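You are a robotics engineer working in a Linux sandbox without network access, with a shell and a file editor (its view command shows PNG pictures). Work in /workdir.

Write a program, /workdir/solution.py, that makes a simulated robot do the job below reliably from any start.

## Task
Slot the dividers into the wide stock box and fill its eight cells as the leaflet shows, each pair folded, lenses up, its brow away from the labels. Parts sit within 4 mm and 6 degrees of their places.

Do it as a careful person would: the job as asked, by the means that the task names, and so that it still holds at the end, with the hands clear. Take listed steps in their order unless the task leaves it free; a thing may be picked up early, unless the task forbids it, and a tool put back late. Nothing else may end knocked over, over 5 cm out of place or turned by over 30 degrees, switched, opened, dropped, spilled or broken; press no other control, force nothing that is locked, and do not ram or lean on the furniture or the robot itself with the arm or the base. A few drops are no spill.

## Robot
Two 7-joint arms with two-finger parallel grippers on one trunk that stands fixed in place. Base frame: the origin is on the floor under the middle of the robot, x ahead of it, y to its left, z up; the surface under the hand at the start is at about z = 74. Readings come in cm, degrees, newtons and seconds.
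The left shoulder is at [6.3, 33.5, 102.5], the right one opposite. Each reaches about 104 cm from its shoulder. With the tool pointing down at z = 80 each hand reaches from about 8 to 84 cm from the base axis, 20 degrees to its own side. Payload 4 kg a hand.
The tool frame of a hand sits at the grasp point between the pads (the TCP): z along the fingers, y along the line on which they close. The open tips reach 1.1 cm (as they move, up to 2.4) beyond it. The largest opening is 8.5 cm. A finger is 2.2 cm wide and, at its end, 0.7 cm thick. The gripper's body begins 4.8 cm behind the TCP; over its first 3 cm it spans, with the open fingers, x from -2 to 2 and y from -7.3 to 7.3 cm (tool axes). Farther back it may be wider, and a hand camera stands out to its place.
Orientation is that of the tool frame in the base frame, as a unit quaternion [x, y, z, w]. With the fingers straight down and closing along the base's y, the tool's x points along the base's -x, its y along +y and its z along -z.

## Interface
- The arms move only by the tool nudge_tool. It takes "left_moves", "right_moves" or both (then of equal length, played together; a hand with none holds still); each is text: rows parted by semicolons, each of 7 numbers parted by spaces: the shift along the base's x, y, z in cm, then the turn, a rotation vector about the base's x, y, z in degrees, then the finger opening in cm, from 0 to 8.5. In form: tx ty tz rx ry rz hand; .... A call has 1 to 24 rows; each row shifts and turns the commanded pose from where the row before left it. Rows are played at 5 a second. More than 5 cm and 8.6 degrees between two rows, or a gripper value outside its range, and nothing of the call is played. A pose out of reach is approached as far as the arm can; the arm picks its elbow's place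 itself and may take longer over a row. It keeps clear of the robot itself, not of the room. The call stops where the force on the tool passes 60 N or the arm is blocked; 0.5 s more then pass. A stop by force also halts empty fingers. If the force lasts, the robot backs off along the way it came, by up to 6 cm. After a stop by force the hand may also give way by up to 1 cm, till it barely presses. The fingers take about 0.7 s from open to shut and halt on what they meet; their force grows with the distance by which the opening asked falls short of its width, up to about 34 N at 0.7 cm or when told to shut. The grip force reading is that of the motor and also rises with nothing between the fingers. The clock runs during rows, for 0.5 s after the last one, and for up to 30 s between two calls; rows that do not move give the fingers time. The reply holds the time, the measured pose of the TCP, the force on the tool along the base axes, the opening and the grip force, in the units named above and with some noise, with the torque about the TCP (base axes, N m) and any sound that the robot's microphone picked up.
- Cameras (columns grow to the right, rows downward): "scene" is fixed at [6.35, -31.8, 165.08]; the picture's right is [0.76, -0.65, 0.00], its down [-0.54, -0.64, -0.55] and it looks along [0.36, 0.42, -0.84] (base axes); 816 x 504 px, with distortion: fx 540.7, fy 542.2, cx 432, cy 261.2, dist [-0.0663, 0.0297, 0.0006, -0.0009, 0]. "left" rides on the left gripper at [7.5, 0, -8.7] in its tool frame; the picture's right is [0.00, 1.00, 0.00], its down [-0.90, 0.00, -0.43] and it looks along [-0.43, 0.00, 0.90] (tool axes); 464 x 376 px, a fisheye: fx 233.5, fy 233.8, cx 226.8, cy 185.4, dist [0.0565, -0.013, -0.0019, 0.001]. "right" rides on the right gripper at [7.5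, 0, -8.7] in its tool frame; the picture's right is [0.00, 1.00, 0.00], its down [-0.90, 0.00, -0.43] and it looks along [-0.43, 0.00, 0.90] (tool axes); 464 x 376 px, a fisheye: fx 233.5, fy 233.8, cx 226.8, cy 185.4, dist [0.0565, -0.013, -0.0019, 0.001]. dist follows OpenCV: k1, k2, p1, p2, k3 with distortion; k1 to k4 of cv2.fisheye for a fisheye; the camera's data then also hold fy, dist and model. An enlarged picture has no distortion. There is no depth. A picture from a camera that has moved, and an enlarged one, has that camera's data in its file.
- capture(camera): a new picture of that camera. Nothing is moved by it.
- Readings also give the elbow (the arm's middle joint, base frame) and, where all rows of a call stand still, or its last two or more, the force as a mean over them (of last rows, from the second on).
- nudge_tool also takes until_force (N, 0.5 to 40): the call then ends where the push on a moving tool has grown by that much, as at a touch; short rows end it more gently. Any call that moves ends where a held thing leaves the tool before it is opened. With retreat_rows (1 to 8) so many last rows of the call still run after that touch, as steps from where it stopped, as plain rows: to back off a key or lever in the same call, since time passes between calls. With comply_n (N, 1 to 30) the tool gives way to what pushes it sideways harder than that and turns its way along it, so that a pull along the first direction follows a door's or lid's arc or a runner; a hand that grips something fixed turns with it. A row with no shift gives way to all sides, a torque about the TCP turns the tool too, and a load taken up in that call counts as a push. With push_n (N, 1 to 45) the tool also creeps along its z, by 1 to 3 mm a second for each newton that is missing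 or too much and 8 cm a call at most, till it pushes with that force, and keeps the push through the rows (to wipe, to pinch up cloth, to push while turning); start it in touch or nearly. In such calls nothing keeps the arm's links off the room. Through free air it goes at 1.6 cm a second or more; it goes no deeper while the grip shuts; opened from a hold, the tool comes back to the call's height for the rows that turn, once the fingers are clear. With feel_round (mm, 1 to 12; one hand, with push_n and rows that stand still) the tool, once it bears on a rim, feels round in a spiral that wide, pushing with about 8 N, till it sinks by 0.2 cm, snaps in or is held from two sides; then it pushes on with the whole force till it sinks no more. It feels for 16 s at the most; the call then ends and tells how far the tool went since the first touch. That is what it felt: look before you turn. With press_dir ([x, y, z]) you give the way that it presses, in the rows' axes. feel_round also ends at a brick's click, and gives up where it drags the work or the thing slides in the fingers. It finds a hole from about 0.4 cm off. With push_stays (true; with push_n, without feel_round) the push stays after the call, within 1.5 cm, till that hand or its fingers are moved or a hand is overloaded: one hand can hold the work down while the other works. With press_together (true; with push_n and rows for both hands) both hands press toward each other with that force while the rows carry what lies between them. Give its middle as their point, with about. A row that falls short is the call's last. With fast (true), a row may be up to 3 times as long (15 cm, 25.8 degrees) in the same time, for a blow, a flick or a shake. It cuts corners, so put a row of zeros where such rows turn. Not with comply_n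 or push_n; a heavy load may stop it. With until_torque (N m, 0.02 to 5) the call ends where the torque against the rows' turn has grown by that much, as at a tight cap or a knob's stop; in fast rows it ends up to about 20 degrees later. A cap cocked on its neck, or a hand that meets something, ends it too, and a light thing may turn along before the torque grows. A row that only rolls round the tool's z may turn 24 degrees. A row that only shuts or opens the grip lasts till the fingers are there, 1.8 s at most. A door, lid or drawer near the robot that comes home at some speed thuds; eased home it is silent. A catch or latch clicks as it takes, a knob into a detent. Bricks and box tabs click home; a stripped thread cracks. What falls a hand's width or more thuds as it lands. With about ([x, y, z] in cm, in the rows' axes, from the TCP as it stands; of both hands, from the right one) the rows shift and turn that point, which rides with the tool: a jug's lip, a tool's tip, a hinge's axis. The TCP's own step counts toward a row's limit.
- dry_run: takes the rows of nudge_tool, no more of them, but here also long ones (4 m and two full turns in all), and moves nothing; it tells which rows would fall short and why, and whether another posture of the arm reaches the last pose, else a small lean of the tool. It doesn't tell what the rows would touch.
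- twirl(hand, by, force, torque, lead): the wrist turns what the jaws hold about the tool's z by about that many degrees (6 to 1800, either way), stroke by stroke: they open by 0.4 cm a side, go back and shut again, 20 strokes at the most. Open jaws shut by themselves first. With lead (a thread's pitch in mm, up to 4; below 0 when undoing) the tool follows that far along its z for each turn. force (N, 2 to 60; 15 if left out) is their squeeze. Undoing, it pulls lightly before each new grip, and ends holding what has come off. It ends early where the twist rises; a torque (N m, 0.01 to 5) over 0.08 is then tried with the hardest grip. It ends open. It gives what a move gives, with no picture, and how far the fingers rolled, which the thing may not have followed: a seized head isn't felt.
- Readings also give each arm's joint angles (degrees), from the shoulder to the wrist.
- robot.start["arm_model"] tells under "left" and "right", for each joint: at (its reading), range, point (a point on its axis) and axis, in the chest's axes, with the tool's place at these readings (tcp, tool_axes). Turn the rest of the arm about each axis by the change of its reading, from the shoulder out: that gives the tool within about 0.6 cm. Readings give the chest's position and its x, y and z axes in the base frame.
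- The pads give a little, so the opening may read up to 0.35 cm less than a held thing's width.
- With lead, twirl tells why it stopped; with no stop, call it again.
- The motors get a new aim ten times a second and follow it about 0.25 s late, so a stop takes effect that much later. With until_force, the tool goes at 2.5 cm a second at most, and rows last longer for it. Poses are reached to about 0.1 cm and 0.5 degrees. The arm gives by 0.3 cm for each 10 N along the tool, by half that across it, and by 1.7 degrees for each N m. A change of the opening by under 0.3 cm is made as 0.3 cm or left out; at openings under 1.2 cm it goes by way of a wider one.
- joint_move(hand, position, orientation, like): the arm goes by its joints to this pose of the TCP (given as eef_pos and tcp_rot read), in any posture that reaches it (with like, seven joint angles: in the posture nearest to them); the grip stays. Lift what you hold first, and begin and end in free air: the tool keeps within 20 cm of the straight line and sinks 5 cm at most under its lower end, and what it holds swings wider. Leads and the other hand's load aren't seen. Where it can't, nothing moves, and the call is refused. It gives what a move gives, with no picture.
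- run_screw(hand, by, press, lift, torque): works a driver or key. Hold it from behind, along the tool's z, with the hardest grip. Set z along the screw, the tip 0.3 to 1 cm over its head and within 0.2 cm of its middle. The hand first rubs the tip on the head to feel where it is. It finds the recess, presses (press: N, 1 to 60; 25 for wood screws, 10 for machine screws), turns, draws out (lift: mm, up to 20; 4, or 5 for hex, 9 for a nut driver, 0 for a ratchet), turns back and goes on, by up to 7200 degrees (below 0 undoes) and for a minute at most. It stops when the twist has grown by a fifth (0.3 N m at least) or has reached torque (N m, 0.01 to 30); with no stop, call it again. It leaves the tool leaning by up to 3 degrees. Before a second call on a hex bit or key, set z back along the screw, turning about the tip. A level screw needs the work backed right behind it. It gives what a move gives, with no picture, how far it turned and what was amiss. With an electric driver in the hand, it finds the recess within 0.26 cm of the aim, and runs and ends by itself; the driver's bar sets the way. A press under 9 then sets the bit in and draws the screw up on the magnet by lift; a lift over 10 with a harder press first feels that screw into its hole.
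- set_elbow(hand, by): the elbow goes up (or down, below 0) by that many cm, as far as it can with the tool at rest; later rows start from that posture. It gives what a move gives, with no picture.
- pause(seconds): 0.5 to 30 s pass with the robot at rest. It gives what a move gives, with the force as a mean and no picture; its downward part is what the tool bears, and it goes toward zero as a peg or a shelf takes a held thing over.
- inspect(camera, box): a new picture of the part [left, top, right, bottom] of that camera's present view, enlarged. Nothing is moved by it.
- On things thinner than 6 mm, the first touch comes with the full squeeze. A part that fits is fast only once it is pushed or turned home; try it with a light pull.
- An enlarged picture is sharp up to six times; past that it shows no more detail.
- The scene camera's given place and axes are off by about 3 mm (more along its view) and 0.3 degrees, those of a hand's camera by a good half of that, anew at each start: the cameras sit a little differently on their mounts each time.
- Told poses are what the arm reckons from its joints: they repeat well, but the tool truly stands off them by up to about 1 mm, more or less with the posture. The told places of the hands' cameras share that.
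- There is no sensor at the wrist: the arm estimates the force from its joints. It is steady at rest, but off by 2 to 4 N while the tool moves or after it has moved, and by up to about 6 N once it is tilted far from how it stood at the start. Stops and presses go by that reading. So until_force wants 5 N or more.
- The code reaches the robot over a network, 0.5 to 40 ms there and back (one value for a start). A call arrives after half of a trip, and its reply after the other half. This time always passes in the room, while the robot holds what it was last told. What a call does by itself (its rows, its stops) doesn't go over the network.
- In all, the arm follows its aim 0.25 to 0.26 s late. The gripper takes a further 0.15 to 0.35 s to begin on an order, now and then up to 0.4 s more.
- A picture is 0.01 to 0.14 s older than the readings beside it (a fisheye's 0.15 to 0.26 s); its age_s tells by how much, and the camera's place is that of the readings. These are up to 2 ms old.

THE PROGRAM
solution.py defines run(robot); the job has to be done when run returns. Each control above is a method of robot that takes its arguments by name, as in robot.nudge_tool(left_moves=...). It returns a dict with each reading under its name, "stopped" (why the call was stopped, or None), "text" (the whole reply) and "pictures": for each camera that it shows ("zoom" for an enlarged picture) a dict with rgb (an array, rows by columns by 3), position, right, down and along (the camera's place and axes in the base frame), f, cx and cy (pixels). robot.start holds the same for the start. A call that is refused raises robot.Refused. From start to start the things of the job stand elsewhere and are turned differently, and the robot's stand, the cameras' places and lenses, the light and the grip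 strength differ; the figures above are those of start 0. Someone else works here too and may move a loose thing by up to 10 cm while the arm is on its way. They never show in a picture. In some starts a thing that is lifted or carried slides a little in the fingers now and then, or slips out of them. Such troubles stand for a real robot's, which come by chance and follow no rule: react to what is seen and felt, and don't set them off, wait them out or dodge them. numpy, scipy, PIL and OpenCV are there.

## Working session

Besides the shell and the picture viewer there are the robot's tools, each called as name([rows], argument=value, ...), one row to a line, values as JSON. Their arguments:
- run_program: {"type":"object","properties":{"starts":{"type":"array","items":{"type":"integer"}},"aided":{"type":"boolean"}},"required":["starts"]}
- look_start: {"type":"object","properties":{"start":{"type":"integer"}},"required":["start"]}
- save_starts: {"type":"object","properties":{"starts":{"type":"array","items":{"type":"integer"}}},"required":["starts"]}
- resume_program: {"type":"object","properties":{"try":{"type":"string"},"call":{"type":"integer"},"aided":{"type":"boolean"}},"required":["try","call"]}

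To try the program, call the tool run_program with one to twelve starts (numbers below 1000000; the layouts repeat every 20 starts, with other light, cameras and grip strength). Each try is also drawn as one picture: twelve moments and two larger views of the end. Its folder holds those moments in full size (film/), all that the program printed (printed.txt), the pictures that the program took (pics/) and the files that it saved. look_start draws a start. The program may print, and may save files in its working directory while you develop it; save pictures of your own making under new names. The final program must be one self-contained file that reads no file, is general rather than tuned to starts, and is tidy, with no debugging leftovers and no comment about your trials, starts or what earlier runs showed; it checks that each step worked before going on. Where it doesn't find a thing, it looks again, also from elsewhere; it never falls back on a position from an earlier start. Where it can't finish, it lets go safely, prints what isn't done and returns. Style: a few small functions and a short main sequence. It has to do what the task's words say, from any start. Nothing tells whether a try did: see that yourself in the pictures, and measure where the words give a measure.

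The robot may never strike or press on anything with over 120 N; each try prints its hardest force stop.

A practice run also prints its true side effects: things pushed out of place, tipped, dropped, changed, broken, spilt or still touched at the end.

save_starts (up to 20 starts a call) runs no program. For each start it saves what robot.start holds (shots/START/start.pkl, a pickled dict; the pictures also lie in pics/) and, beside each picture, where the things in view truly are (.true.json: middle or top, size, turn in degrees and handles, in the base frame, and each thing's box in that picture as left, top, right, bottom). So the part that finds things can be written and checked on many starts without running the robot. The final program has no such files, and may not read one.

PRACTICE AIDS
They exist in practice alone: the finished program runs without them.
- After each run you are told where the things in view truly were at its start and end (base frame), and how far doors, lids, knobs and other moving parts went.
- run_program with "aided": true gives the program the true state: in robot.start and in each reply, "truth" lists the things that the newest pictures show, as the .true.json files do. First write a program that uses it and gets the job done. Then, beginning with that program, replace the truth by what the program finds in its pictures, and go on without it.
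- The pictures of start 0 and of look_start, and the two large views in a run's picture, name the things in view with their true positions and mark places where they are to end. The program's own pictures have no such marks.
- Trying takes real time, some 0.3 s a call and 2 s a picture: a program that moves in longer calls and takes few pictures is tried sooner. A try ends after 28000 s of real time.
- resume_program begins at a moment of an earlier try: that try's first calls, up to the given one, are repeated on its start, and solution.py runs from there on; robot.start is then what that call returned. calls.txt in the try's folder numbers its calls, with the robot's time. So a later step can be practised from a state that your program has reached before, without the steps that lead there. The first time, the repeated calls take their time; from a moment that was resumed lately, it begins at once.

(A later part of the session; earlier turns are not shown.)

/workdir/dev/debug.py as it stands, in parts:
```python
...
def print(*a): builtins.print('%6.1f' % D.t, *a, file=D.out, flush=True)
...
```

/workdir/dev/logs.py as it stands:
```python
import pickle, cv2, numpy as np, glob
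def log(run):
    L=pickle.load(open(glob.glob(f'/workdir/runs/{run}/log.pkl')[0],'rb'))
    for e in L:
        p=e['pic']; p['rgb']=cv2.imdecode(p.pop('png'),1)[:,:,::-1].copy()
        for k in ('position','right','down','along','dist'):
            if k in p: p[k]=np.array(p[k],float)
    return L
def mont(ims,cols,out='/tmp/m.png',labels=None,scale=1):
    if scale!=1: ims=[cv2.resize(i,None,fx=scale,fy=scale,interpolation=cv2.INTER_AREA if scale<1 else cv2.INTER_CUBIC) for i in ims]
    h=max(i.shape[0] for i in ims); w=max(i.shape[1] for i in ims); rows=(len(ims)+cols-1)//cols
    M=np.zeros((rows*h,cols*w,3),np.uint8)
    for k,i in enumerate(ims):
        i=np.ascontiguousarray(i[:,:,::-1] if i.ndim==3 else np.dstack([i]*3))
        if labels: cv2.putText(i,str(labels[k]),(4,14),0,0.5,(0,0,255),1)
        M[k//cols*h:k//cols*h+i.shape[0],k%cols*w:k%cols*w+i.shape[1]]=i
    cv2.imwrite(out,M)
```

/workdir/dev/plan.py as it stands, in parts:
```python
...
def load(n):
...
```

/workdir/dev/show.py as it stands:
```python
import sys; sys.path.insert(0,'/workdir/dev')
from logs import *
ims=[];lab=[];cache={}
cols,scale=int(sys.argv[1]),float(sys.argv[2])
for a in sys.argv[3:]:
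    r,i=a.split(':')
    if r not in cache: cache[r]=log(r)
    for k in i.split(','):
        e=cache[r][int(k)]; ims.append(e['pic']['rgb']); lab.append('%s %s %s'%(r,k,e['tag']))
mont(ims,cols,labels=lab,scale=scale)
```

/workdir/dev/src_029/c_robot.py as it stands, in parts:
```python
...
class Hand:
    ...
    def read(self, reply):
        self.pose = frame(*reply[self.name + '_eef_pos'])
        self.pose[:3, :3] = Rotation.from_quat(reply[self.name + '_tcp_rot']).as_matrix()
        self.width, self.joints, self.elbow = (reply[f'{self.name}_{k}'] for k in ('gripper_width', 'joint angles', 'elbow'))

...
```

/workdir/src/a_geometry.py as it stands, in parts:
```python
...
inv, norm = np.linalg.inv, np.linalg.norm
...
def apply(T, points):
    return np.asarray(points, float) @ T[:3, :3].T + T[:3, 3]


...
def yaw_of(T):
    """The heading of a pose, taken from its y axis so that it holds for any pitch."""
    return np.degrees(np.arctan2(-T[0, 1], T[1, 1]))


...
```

```bash
cd /workdir; python - <<'E'
exec(open('/workdir/dev/com.py').read())
L=log('034_start168')
for i,e in enumerate(L):
    if 22<i<34: print(i,e['tag'],e['t'],e['call'],e['hand'],e['tool'][:3,3],e['width'],[ (t['name'],t['centre'],t['yaw'],t['tilt']) for t in e['truth'] if 'box' in t['name'] or 'brown' in t['name']])
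import pickle
J=pickle.load(open('runs/034_start168/joints.pkl','rb'))
for j in J:
    if 108<j[0]<132: print(j[0],j[1],j[3],j[7])
E
ls runs/034_start168; ls; python dev/show.py 3 1.0 034_start168:24,27,28,29,30,31
```

```text
23 insert_divider 118.0 82 right [44.89  8.98 87.13] 0.29 [('brown divider', [45.0, 23.7, 77.4], 0.0, 0), ('brown divider', [45.1, 9.0, 84.8], 0.0, 0), ('brown divider', [48.0, -36.7, 77.0], 0.0, 0), ('wide stock box', [45.1, 8.9, 76.6], -90.0, 0), ('stock box board', [50.0, 3.5, 75.0], -90.0, 0)]
24 locate_divider 133.6 96 right [39.87 13.95 90.42] 8.53 [('brown divider', [44.8, 23.7, 77.4], 0.0, 0), ('brown divider', [45.0, 8.8, 77.4], 0.0, 0), ('brown divider', [48.0, -36.7, 77.0], 0.0, 0), ('wide stock box', [44.9, 8.8, 76.6], -90.0, 0), ('stock box board', [50.0, 3.5, 75.0], -90.0, 0)]
25 locate_divider 135.5 101 right [39.89  8.71 89.31] 8.5 [('brown divider', [44.8, 23.7, 77.4], 0.0, 0), ('brown divider', [45.0, 8.8, 77.4], 0.0, 0), ('brown divider', [48.0, -36.7, 77.0], 0.0, 0), ('wide stock box', [44.9, 8.8, 76.6], -90.0, 0), ('stock box board', [50.0, 3.5, 75.0], -90.0, 0)]
26 locate_divider 138.6 103 right [ 56.28 -31.88  89.84] 8.5 [('brown divider', [44.8, 23.7, 77.4], 0.0, 0), ('brown divider', [45.0, 8.8, 77.4], 0.0, 0), ('brown divider', [48.0, -36.7, 77.0], 0.0, 0)]
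27 locate_divider 140.6 108 right [ 44.34 -36.77  88.63] 8.5 [('brown divider', [44.8, 23.7, 77.4], 0.0, 0), ('brown divider', [45.0, 8.8, 77.4], 0.0, 0), ('brown divider', [48.0, -36.7, 77.0], 0.0, 0)]
28 insert_divider 149.4 114 right [45.06 -6.1  87.26] 0.29 [('brown divider', [44.8, 23.7, 77.4], 0.0, 0), ('brown divider', [45.0, 8.8, 77.4], 0.0, 0), ('brown divider', [45.2, -6.1, 84.8], 0.0, 0), ('stock box board', [50.0, 3.5, 75.0], -90.0, 0)]
29 recover 175.1 131 right [39.62  8.73 92.07] 8.53 [('brown divider', [47.9, -7.0, 80.1], 1.0, 3), ('brown divider', [48.0, -21.8, 79.4], 0.0, 3), ('brown divider', [48.1, -36.7, 80.1], 1.0, 8), ('stock box board', [50.0, 3.5, 75.0], -90.0, 0)]
30 locate_divider 179.7 133 right [ 42.31 -44.2   90.41] 8.53 [('brown divider', [47.9, -7.0, 80.1], 1.0, 3), ('brown divider', [48.0, -21.8, 79.4], 0.0, 3), ('brown divider', [48.1, -36.7, 80.1], 1.0, 8)]
31 locate_divider 183.5 139 right [ 42.21 -39.08  89.13] 8.53 [('brown divider', [47.9, -7.0, 80.1], 1.0, 3), ('brown divider', [48.0, -21.8, 79.4], 0.0, 3), ('brown divider', [48.1, -36.7, 80.1], 1.0, 8), ('wide stock box', [48.0, -21.8, 78.6], -90.0, 3)]
32 locate_divider 190.0 142 left [55.19 -2.32 89.89] 8.53 [('brown divider', [47.9, -7.0, 80.1], 1.0, 3), ('brown divider', [48.0, -21.8, 79.4], 0.0, 3), ('brown divider', [48.1, -36.7, 80.1], 1.0, 8), ('stock box board', [50.0, 3.5, 75.0], -90.0, 0)]
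33 locate_divider 192.8 147 left [60.29 14.22 88.69] 8.53 [('brown divider', [47.9, -7.0, 80.1], 1.0, 3), ('brown divider', [48.0, -21.8, 79.4], 0.0, 3), ('brown divider', [48.1, -36.7, 80.1], 1.0, 8), ('stock box board', [50.0, 3.5, 75.0], -90.0, 0), ('stock box leaflet', [84.8, 11.8, 87.3], -83.0, 0)]
109 142.2 [47.78, -36.62, 82.45] [-1.1, 0.7, 1.0]
110 144.0 [47.86, -36.61, 79.5] [-1.5, 0.6, 1.7]
111 145.6 [47.86, -36.61, 79.5] [-1.6, 0.6, 1.7]
112 147.1 [47.8, -36.6, 87.3] [-2.0, 0.4, 0.0]
113 149.4 [45.06, -6.1, 87.26] [-0.1, 0.4, -0.6]
120 150.8 [44.84, -6.19, 86.38] [-1.0, 0.9, 0.9]
121 156.5 [44.36, -6.11, 82.73] [-1.4, 1.1, 1.0]
122 160.1 [44.71, -6.18, 81.27] [-1.7, 0.0, 2.8]
123 161.1 [44.72, -6.14, 81.25] [-2.1, 0.3, 1.3]
124 162.2 [44.72, -6.12, 81.27] [-1.4, 0.0, 1.5]
125 164.7 [47.76, -36.61, 87.2] [-1.8, 1.0, -0.2]
126 167.6 [47.97, -36.64, 82.59] [-1.5, 0.2, 3.2]
127 168.7 [47.93, -36.61, 82.57] [-1.8, 0.9, 2.1]
128 170.2 [47.94, -36.61, 82.57] [-1.2, -0.9, 0.8]
129 171.9 [47.55, -36.58, 90.59] [-2.6, 0.0, -0.4]
130 175.1 [39.62, 8.73, 92.07] [-1.4, 0.9, 0.7]
calls.txt
film
film.png
joints.pkl
log.pkl
out.txt
pics
printed.txt
solution.py
dev
pics
runs
shots
solution.py
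src
start0
```

View /tmp/m.png

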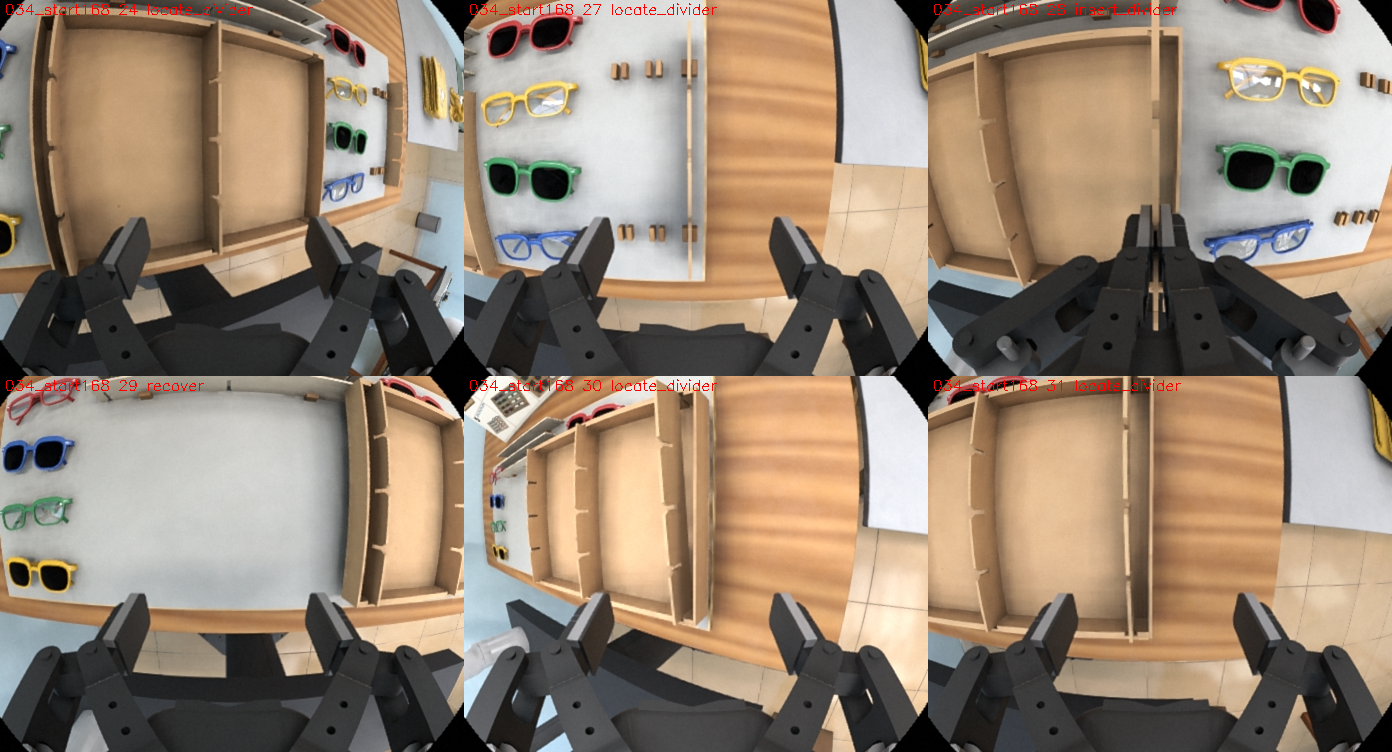

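```bash
cd /workdir; sed -n 112,128p runs/034_start168/calls.txt | cut -c1-200; cat > solution.py <<'E'
import pickle
def run(robot):
    out=[]
    for cam in ('right','scene','left'):
        r=robot.capture(camera=cam)
        print(cam,[t for t in r['truth'] if 'box' in t['name'] or 'brown' in t['name']])
    r=robot.inspect(camera='scene',box=[330,150,650,400])
    r=robot.inspect(camera='right',box=[150,0,320,150])
    for i in range(4):
        r=robot.nudge_tool(right_moves='0 0 1 0 0 0 0; 0 0 0 0 0 0 0; 0 0 0 0 0 0 0; 0 0 0 0 0 0 0')
        print(r['right_eef_pos'],r['right_ft_force'],r['right_torque'],r['right_gripper_width'])
        r=robot.capture(camera='scene')
        print([(t['name'],t['centre'],t['yaw'],t['tilt']) for t in r['truth'] if 'box' in t['name'] or 'brown' in t['name']])
    r=robot.capture(camera='right')
E
```

```text
112 147.1 s nudge_tool
113 149.4 s nudge_tool
114 149.4 s capture
115 149.5 s inspect
116 149.6 s inspect
117 149.7 s inspect
118 149.7 s inspect
119 149.8 s inspect
120 150.8 s nudge_tool
121 156.5 s nudge_tool
122 160.1 s nudge_tool
123 161.1 s nudge_tool
124 162.2 s nudge_tool
125 164.7 s nudge_tool
126 167.6 s nudge_tool
127 168.7 s nudge_tool
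128 170.2 s nudge_tool
```

resume_program(try="034_start168", call=123, aided=true)

```text
start 168: the program ran to its end; ended at 167 s after 14 calls; force stops 0; side effects: stock long2 is still touched; picture: runs/035_start168/film.png
truly, at the start (base frame, cm): brown divider middle [48.0, -29.7, 77.0], turned 0.0 degrees; white divider middle [60.1, 8.7, 77.0], turned -90.0 degrees; brown divider middle [48.0, -33.2, 77.0], turned 0.0 degrees; white divider middle [63.2, 8.7, 77.0], turned -90.0 degrees; brown divider middle [48.0, -36.7, 77.0], turned 0.0 degrees; white divider middle [66.3, 8.7, 77.0], turned -90.0 degrees; red sunglasses middle [62.3, -18.1, 76.2], turned -94.0 degrees; yellow sunglasses middle [37.4, 35.5, 76.2], turned -94.0 degrees; green sunglasses middle [45.7, -18.1, 76.2], turned -96.0 degrees; blue sunglasses middle [54.0, 35.5, 76.2], turned -96.0 degrees; red reading glasses middle [62.4, 35.5, 76.2], turned -85.0 degrees; yellow reading glasses middle [54.1, -18.1, 76.2], turned -88.0 degrees; green reading glasses middle [45.8, 35.5, 76.2], turned -88.0 degrees; blue reading glasses middle [37.5, -18.1, 76.2], turned -85.0 degrees; right temple arm middle [46.3, 36.1, 75.7], turned to 87.6 degrees (shut 88.0, open 0.0); left temple arm middle [46.3, 35.1, 75.1], turned to 85.0 degrees (shut 85.0, open 0.0)
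truly, at the end (base frame, cm): brown divider middle [44.9, 23.5, 77.4], turned -1.0 degrees; white divider middle [60.1, 8.7, 77.0], turned -90.0 degrees; brown divider middle [44.8, 8.7, 77.4], turned -1.0 degrees; white divider middle [63.2, 8.7, 77.0], turned -90.0 degrees; brown divider middle [44.9, -6.1, 82.8], turned 0.0 degrees; white divider middle [66.3, 8.7, 77.0], turned -90.0 degrees; red sunglasses middle [62.3, -18.1, 76.2], turned -94.0 degrees; yellow sunglasses middle [37.4, 35.5, 76.2], turned -94.0 degrees; green sunglasses middle [45.7, -18.1, 76.2], turned -96.0 degrees; blue sunglasses middle [54.0, 35.5, 76.2], turned -96.0 degrees; red reading glasses middle [62.4, 35.5, 76.2], turned -85.0 degrees; yellow reading glasses middle [54.1, -18.1, 76.2], turned -88.0 degrees; green reading glasses middle [45.8, 35.5, 76.2], turned -88.0 degrees; blue reading glasses middle [37.5, -18.1, 76.2], turned -85.0 degrees; right temple arm middle [46.6, -17.6, 75.7], turned to 87.6 degrees (shut 88.0, open 0.0); stock box board middle [50.0, 3.5, 75.0], turned -90.0 degrees
truly, parts that move: right temple arm turns from 88 (shut) to 0 (open) degrees: 87.6 at the start, 87.6 to 87.6 on the way, 87.6 at the end; left temple arm turns from 85 (shut) to 0 (open) degrees: 85 at the start, 85 to 85 on the way, 85 at the end
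r', 'centre': [45.0, 8.8, 77.4], 'size': [23.9, 0.3, 4.2], 'yaw': 0.0, 'tilt': 0, 'foot_top_z': [75.3, 79.5]}, {'name': 'brown divider', 'centre': [44.9, -6.1, 78.8], 'size': [23.9, 0.3, 4.2], 'yaw': 0.0, 'tilt': 7, 'foot_top_z': [75.3, 82.2]}, {'name': 'stock box board', 'centre': [50.0, 3.5, 75.0], 'size': [84.0, 34.5, 2.1], 'yaw': -90.0, 'tilt': 0, 'foot_top_z': [74.0, 76.1]}]
scene [{'name': 'brown divider', 'centre': [44.9, 23.7, 77.4], 'size': [23.9, 0.3, 4.2], 'yaw': 0.0, 'tilt': 0, 'foot_top_z': [75.3, 79.5]}, {'name': 'brown divider', 'centre': [45.0, 8.8, 77.4], 'size': [23.9, 0.3, 4.2], 'yaw': 0.0, 'tilt': 0, 'foot_top_z': [75.3, 79.5]}, {'name': 'brown divider', 'centre': [44.9, -6.1, 78.8], 'size': [23.9, 0.3, 4.2], 'yaw': 0.0, 'tilt': 7, 'foot_top_z': [75.3, 82.2]}, {'name': 'stock box board', 'centre': [50.0, 3.5, 75.0], 'size': [84.0, 34.5, 2.1], 'yaw': -90.0, 'tilt': 0, 'foot_top_z': [74.0, 76.1]}]
left [{'name': 'brown divider', 'centre': [44.9, 23.7, 77.4], 'size': [23.9, 0.3, 4.2], 'yaw': 0.0, 'tilt': 0, 'foot_top_z': [75.3, 79.5]}, {'name': 'brown divider', 'centre': [45.0, 8.8, 77.4], 'size': [23.9, 0.3, 4.2], 'yaw': 0.0, 'tilt': 0, 'foot_top_z': [75.3, 79.5]}, {'name': 'brown divider', 'centre': [44.9, -6.1, 78.8], 'size': [23.9, 0.3, 4.2], 'yaw': 0.0, 'tilt': 7, 'foot_top_z': [75.3, 82.2]}, {'name': 'stock box board', 'centre': [50.0, 3.5, 75.0], 'size': [84.0, 34.5, 2.1], 'yaw': -90.0, 'tilt': 0, 'foot_top_z': [74.0, 76.1]}]
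[44.71, -6.1, 82.25] [-2.1, -0.1, -0.3] [-0.04, -0.38, -0.11] 0.29
[('brown divider', [44.9, 23.7, 77.6], 0.0, 2), ('brown divider', [45.0, 8.8, 78.0], 0.0, 2), ('brown divider', [44.9, -6.1, 79.8], 0.0, 6), ('stock box board', [50.0, 3.5, 75.0], -90.0, 0)]
[44.7, -6.16, 83.22] [-1.9, 0.3, -1.1] [-0.15, -0.2, -0.04] 0.29
[('brown divider', [44.9, 23.6, 77.6], 0.0, 3), ('brown divider', [45.0, 8.8, 78.5], 0.0, 3), ('brown divider', [44.9, -6.1, 80.7], 0.0, 6), ('stock box board', [50.0, 3.5, 75.0], -90.0, 0)]
[44.7, -6.17, 84.22] [-1.9, 1.0, 0.0] [-0.1, -0.42, -0.07] 0.29
[('brown divider', [45.0, 23.6, 78.1], 0.0, 4), ('brown divider', [45.0, 8.7, 78.9], 0.0, 4), ('brown divider', [44.9, -6.1, 81.7], 0.0, 6), ('stock box board', [50.0, 3.5, 75.0], -90.0, 0)]
[44.72, -6.1, 85.25] [-0.4, 0.0, 1.8] [0.15, -0.08, -0.21] 0.29
[('brown divider', [44.9, 23.5, 77.4], -1.0, 0), ('brown divider', [44.8, 8.7, 77.4], -1.0, 0), ('brown divider', [44.9, -6.1, 82.8], 0.0, 6), ('stock box board', [50.0, 3.5, 75.0], -90.0, 0)]
```

```bash
cd /workdir; ls runs/035_start168/pics | tail; python - <<'E'
import cv2,glob,numpy as np
fs=sorted(glob.glob('/workdir/runs/035_start168/pics/*.png'))
print(fs)
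z=[f for f in fs if 'zoom' in f][-2:]
ims=[cv2.imread(f) for f in z]
h=500
cv2.imwrite('/tmp/m.png',np.hstack([cv2.resize(i,(int(i.shape[1]*h/i.shape[0]),h)) for i in ims]))
E
```

```text
152_scene.json
152_scene.png
154_scene.json
154_scene.png
156_scene.json
156_scene.png
158_scene.json
158_scene.png
159_right.json
159_right.png
['/workdir/runs/035_start168/pics/146_right.png', '/workdir/runs/035_start168/pics/147_scene.png', '/workdir/runs/035_start168/pics/148_left.png', '/workdir/runs/035_start168/pics/149_zoom.png', '/workdir/runs/035_start168/pics/150_zoom.png', '/workdir/runs/035_start168/pics/152_scene.png', '/workdir/runs/035_start168/pics/154_scene.png', '/workdir/runs/035_start168/pics/156_scene.png', '/workdir/runs/035_start168/pics/158_scene.png', '/workdir/runs/035_start168/pics/159_right.png']
```

View /tmp/m.png

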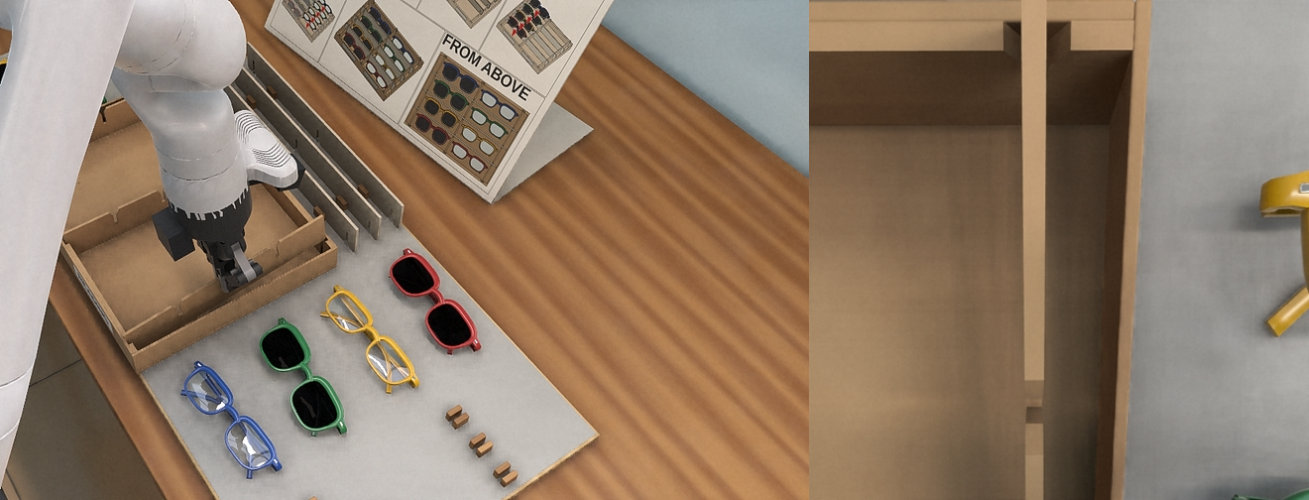

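```bash
cd /workdir; python - <<'E'
exec(open('/workdir/dev/com.py').read())
import glob
for d in sorted(glob.glob('runs/034_*')):
    r=d[5:]
    if '168' in r: continue
    L=log(r)
    for i,e in enumerate(L):
        if e['tag'] in('over',):
            B=e['box']
            ly=[t for t in e['truth'] if t['name']==e['kind']+' divider' and t['tilt']>20]
            print(r,i,e['drop'],e['kind'],'stop',(inv(B)@e['stop'])[:3,3],'start',(inv(B)@e['start'])[:3,3],'boxyaw %.0f'%yaw_of(B),[(apply(inv(B),t['centre']).round(1).tolist(),t['yaw'],t['tilt'],t['foot_top_z']) for t in ly])
E
grep -h "LYING \[\]" -c runs/034_*/out.txt | tr '\n' ' '
```

```text
034_start164 24 1 brown stop [  1.64 -22.91   8.47] start [  2.54 -41.8    8.49] boxyaw 12 [([2.5, -31.6, -1.7], 13.0, 80, [76.1, 77.2])]
034_start165 24 1 brown stop [  1.3  -20.79   8.48] start [  2.14 -44.62   8.53] boxyaw 1 [([1.4, -27.8, -1.1], -1.0, 87, [77.0, 77.6])]
034_start166 39 1 white stop [ 4.62 -0.01  8.42] start [18.45 -0.06  8.45] boxyaw -0 [([13.9, 0.2, -1.0], -90.0, 49, [75.9, 78.9])]
034_start167 20 0 brown stop [ 0.62 -0.33  8.39] start [  2.53 -38.41   8.44] boxyaw 0 [([1.1, -10.8, -1.3], -1.0, 90, [75.3, 78.9])]
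034_start167 27 1 brown stop [  1.79 -23.     8.55] start [  2.55 -41.99   8.55] boxyaw 0 [([1.1, -10.8, -1.3], -1.0, 90, [75.3, 78.9]), ([2.2, -33.5, -2.1], 1.0, 79, [75.7, 76.9])]
034_start169 20 0 brown stop [ 0.07 11.23  8.48] start [  2.55 -38.44   8.51] boxyaw -0 [([0.6, 4.1, -1.2], -1.0, 90, [75.3, 78.8])]
034_start169 27 1 brown stop [  1.52 -19.18   8.54] start [  2.56 -41.96   8.53] boxyaw -0 [([0.6, 4.1, -1.2], -1.0, 90, [75.3, 78.8]), ([2.7, -27.9, -1.2], 0.0, 85, [76.8, 77.5])]
034_start172 20 0 brown stop [-0.07 14.95  8.27] start [  2.48 -38.35   8.45] boxyaw 0 [([-0.5, 14.6, -1.4], 0.0, 90, [75.3, 78.8])]
034_start172 27 1 brown stop [  1.1  -11.57   8.57] start [  2.3  -41.92   8.51] boxyaw 0 [([-0.5, 14.5, -1.4], 0.0, 90, [75.3, 78.8]), ([1.5, -20.7, -1.1], -1.0, 93, [77.0, 77.5])]
2 2 0 2 1 1 1 0 1 0 2 0 
```

```bash
cd /workdir; python - <<'E'
exec(open('/workdir/dev/com.py').read())
import glob
for d in sorted(glob.glob('runs/034_*')):
    r=d[5:]
    if '168' in r: continue
    L=log(r)
    for i,e in enumerate(L):
        if e['tag'] in('path',):
            B=e['box']
            ly=[t for t in e['truth'] if t['name']==e['kind']+' divider']
            print(r[4:],i,e['drop'],e['kind'],'stop',(inv(B)@e['stop'])[:2,3].round(0),[(apply(inv(B),t['centre']).round(1).tolist(),t['tilt']) for t in ly if t['tilt']>3 or abs(t['centre'][2]-77)>0.15])
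E
python dev/show.py 4 0.9 034_start167:20,21,27,28 034_start169:20,27 034_start172:20,27 034_start164:24 034_start165:24 034_start166:39,40
```

```text
start160 33 0 white stop [-6.  0.] [([1.9, 0.1, 1.1], 0)]
start160 34 0 white stop [-6. -0.] [([1.9, 0.0, 1.0], 0)]
start160 37 1 white stop [1. 0.] [([2.0, 0.1, 1.0], 0), ([5.9, -0.0, -1.0], 0)]
start160 38 1 white stop [1. 0.] [([2.0, 0.1, 1.0], 0), ([5.9, -0.0, -1.0], 0)]
start161 33 0 white stop [-6. -0.] [([-5.8, -0.2, -0.9], 0)]
start161 34 0 white stop [-6.  0.] [([-5.9, -0.1, -1.0], 0)]
start161 37 1 white stop [-2. -0.] [([-5.9, -0.0, -1.0], 0), ([2.8, -0.0, 1.0], 0)]
start161 38 1 white stop [-2. -0.] [([-5.9, -0.1, -1.0], 0), ([2.8, -0.0, 1.0], 0)]
start163 40 0 white stop [-6.  0.] [([4.7, 0.0, 0.9], 0)]
start163 41 0 white stop [-6.  0.] [([4.8, 0.1, 1.0], 0)]
start163 44 1 white stop [5. 0.] [([4.8, 0.1, 1.0], 0)]
start163 45 1 white stop [5. 0.] [([4.8, 0.1, 1.0], 0)]
start164 18 0 brown stop [ 0. 15.] [([0.0, 14.8, -0.9], 0)]
start164 19 0 brown stop [-0. 15.] [([-0.1, 14.9, -0.9], 0)]
start164 22 1 brown stop [  2. -23.] [([-0.1, 14.9, -1.0], 0), ([2.5, -31.6, -1.7], 80)]
start164 23 1 brown stop [  2. -23.] [([-0.1, 14.9, -1.0], 0), ([2.5, -31.6, -1.7], 80)]
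start165 18 0 brown stop [-0. 15.] [([-0.4, 16.2, 0.6], 16)]
start165 19 0 brown stop [-0. 15.] [([-0.5, 16.0, 0.5], 16)]
start165 22 1 brown stop [  1. -21.] [([-0.4, 13.5, 0.6], 16), ([1.4, -27.8, -1.1], 87)]
start165 23 1 brown stop [  1. -21.] [([-0.4, 13.5, 0.6], 16), ([1.4, -27.8, -1.1], 87)]
start166 33 0 white stop [-6. -0.] [([1.7, 0.0, 1.2], 0)]
start166 34 0 white stop [-6. -0.] [([1.8, -0.1, 1.0], 0)]
start166 37 1 white stop [4. 0.] [([1.8, -0.0, 1.1], 0), ([13.8, 0.2, -0.9], 49)]
start166 38 1 white stop [ 5. -0.] [([1.9, -0.1, 1.0], 0), ([13.9, 0.2, -1.0], 49)]
start167 18 0 brown stop [ 1. -0.] [([1.2, -10.8, -1.2], 90)]
start167 19 0 brown stop [ 1. -0.] [([1.1, -10.9, -1.3], 90)]
start167 25 1 brown stop [  2. -23.] [([1.1, -10.8, -1.3], 90), ([2.2, -33.5, -2.1], 79)]
start167 26 1 brown stop [  2. -23.] [([1.1, -10.8, -1.3], 90), ([2.2, -33.5, -2.1], 79)]
start169 18 0 brown stop [ 0. 11.] [([0.6, 4.0, -1.2], 90)]
start169 19 0 brown stop [ 0. 11.] [([0.6, 4.1, -1.3], 90)]
start169 25 1 brown stop [  2. -19.] [([0.6, 4.1, -1.2], 90), ([2.7, -27.9, -1.2], 85)]
start169 26 1 brown stop [  2. -19.] [([0.6, 4.1, -1.2], 90), ([2.7, -27.9, -1.2], 85)]
start170 33 0 white stop [-6. -0.] [([2.0, 0.1, 1.0], 0)]
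start170 34 0 white stop [-6. -0.] [([1.9, 0.1, 1.0], 0)]
start170 37 1 white stop [ 1. -0.] [([2.0, 0.0, 1.0], 0), ([10.0, 0.0, 1.0], 0)]
start170 38 1 white stop [ 1. -0.] [([1.9, 0.0, 1.1], 0), ([9.9, -0.0, 1.1], 0)]
start172 18 0 brown stop [-0. 15.] [([-0.5, 14.4, -1.3], 90)]
start172 19 0 brown stop [-0. 15.] [([-0.5, 14.5, -1.4], 90)]
start172 25 1 brown stop [  1. -12.] [([-0.5, 14.5, -1.4], 90), ([1.5, -20.7, -1.1], 93)]
start172 26 1 brown stop [  1. -12.] [([-0.5, 14.5, -1.4], 90), ([1.5, -20.7, -1.1], 93)]
```

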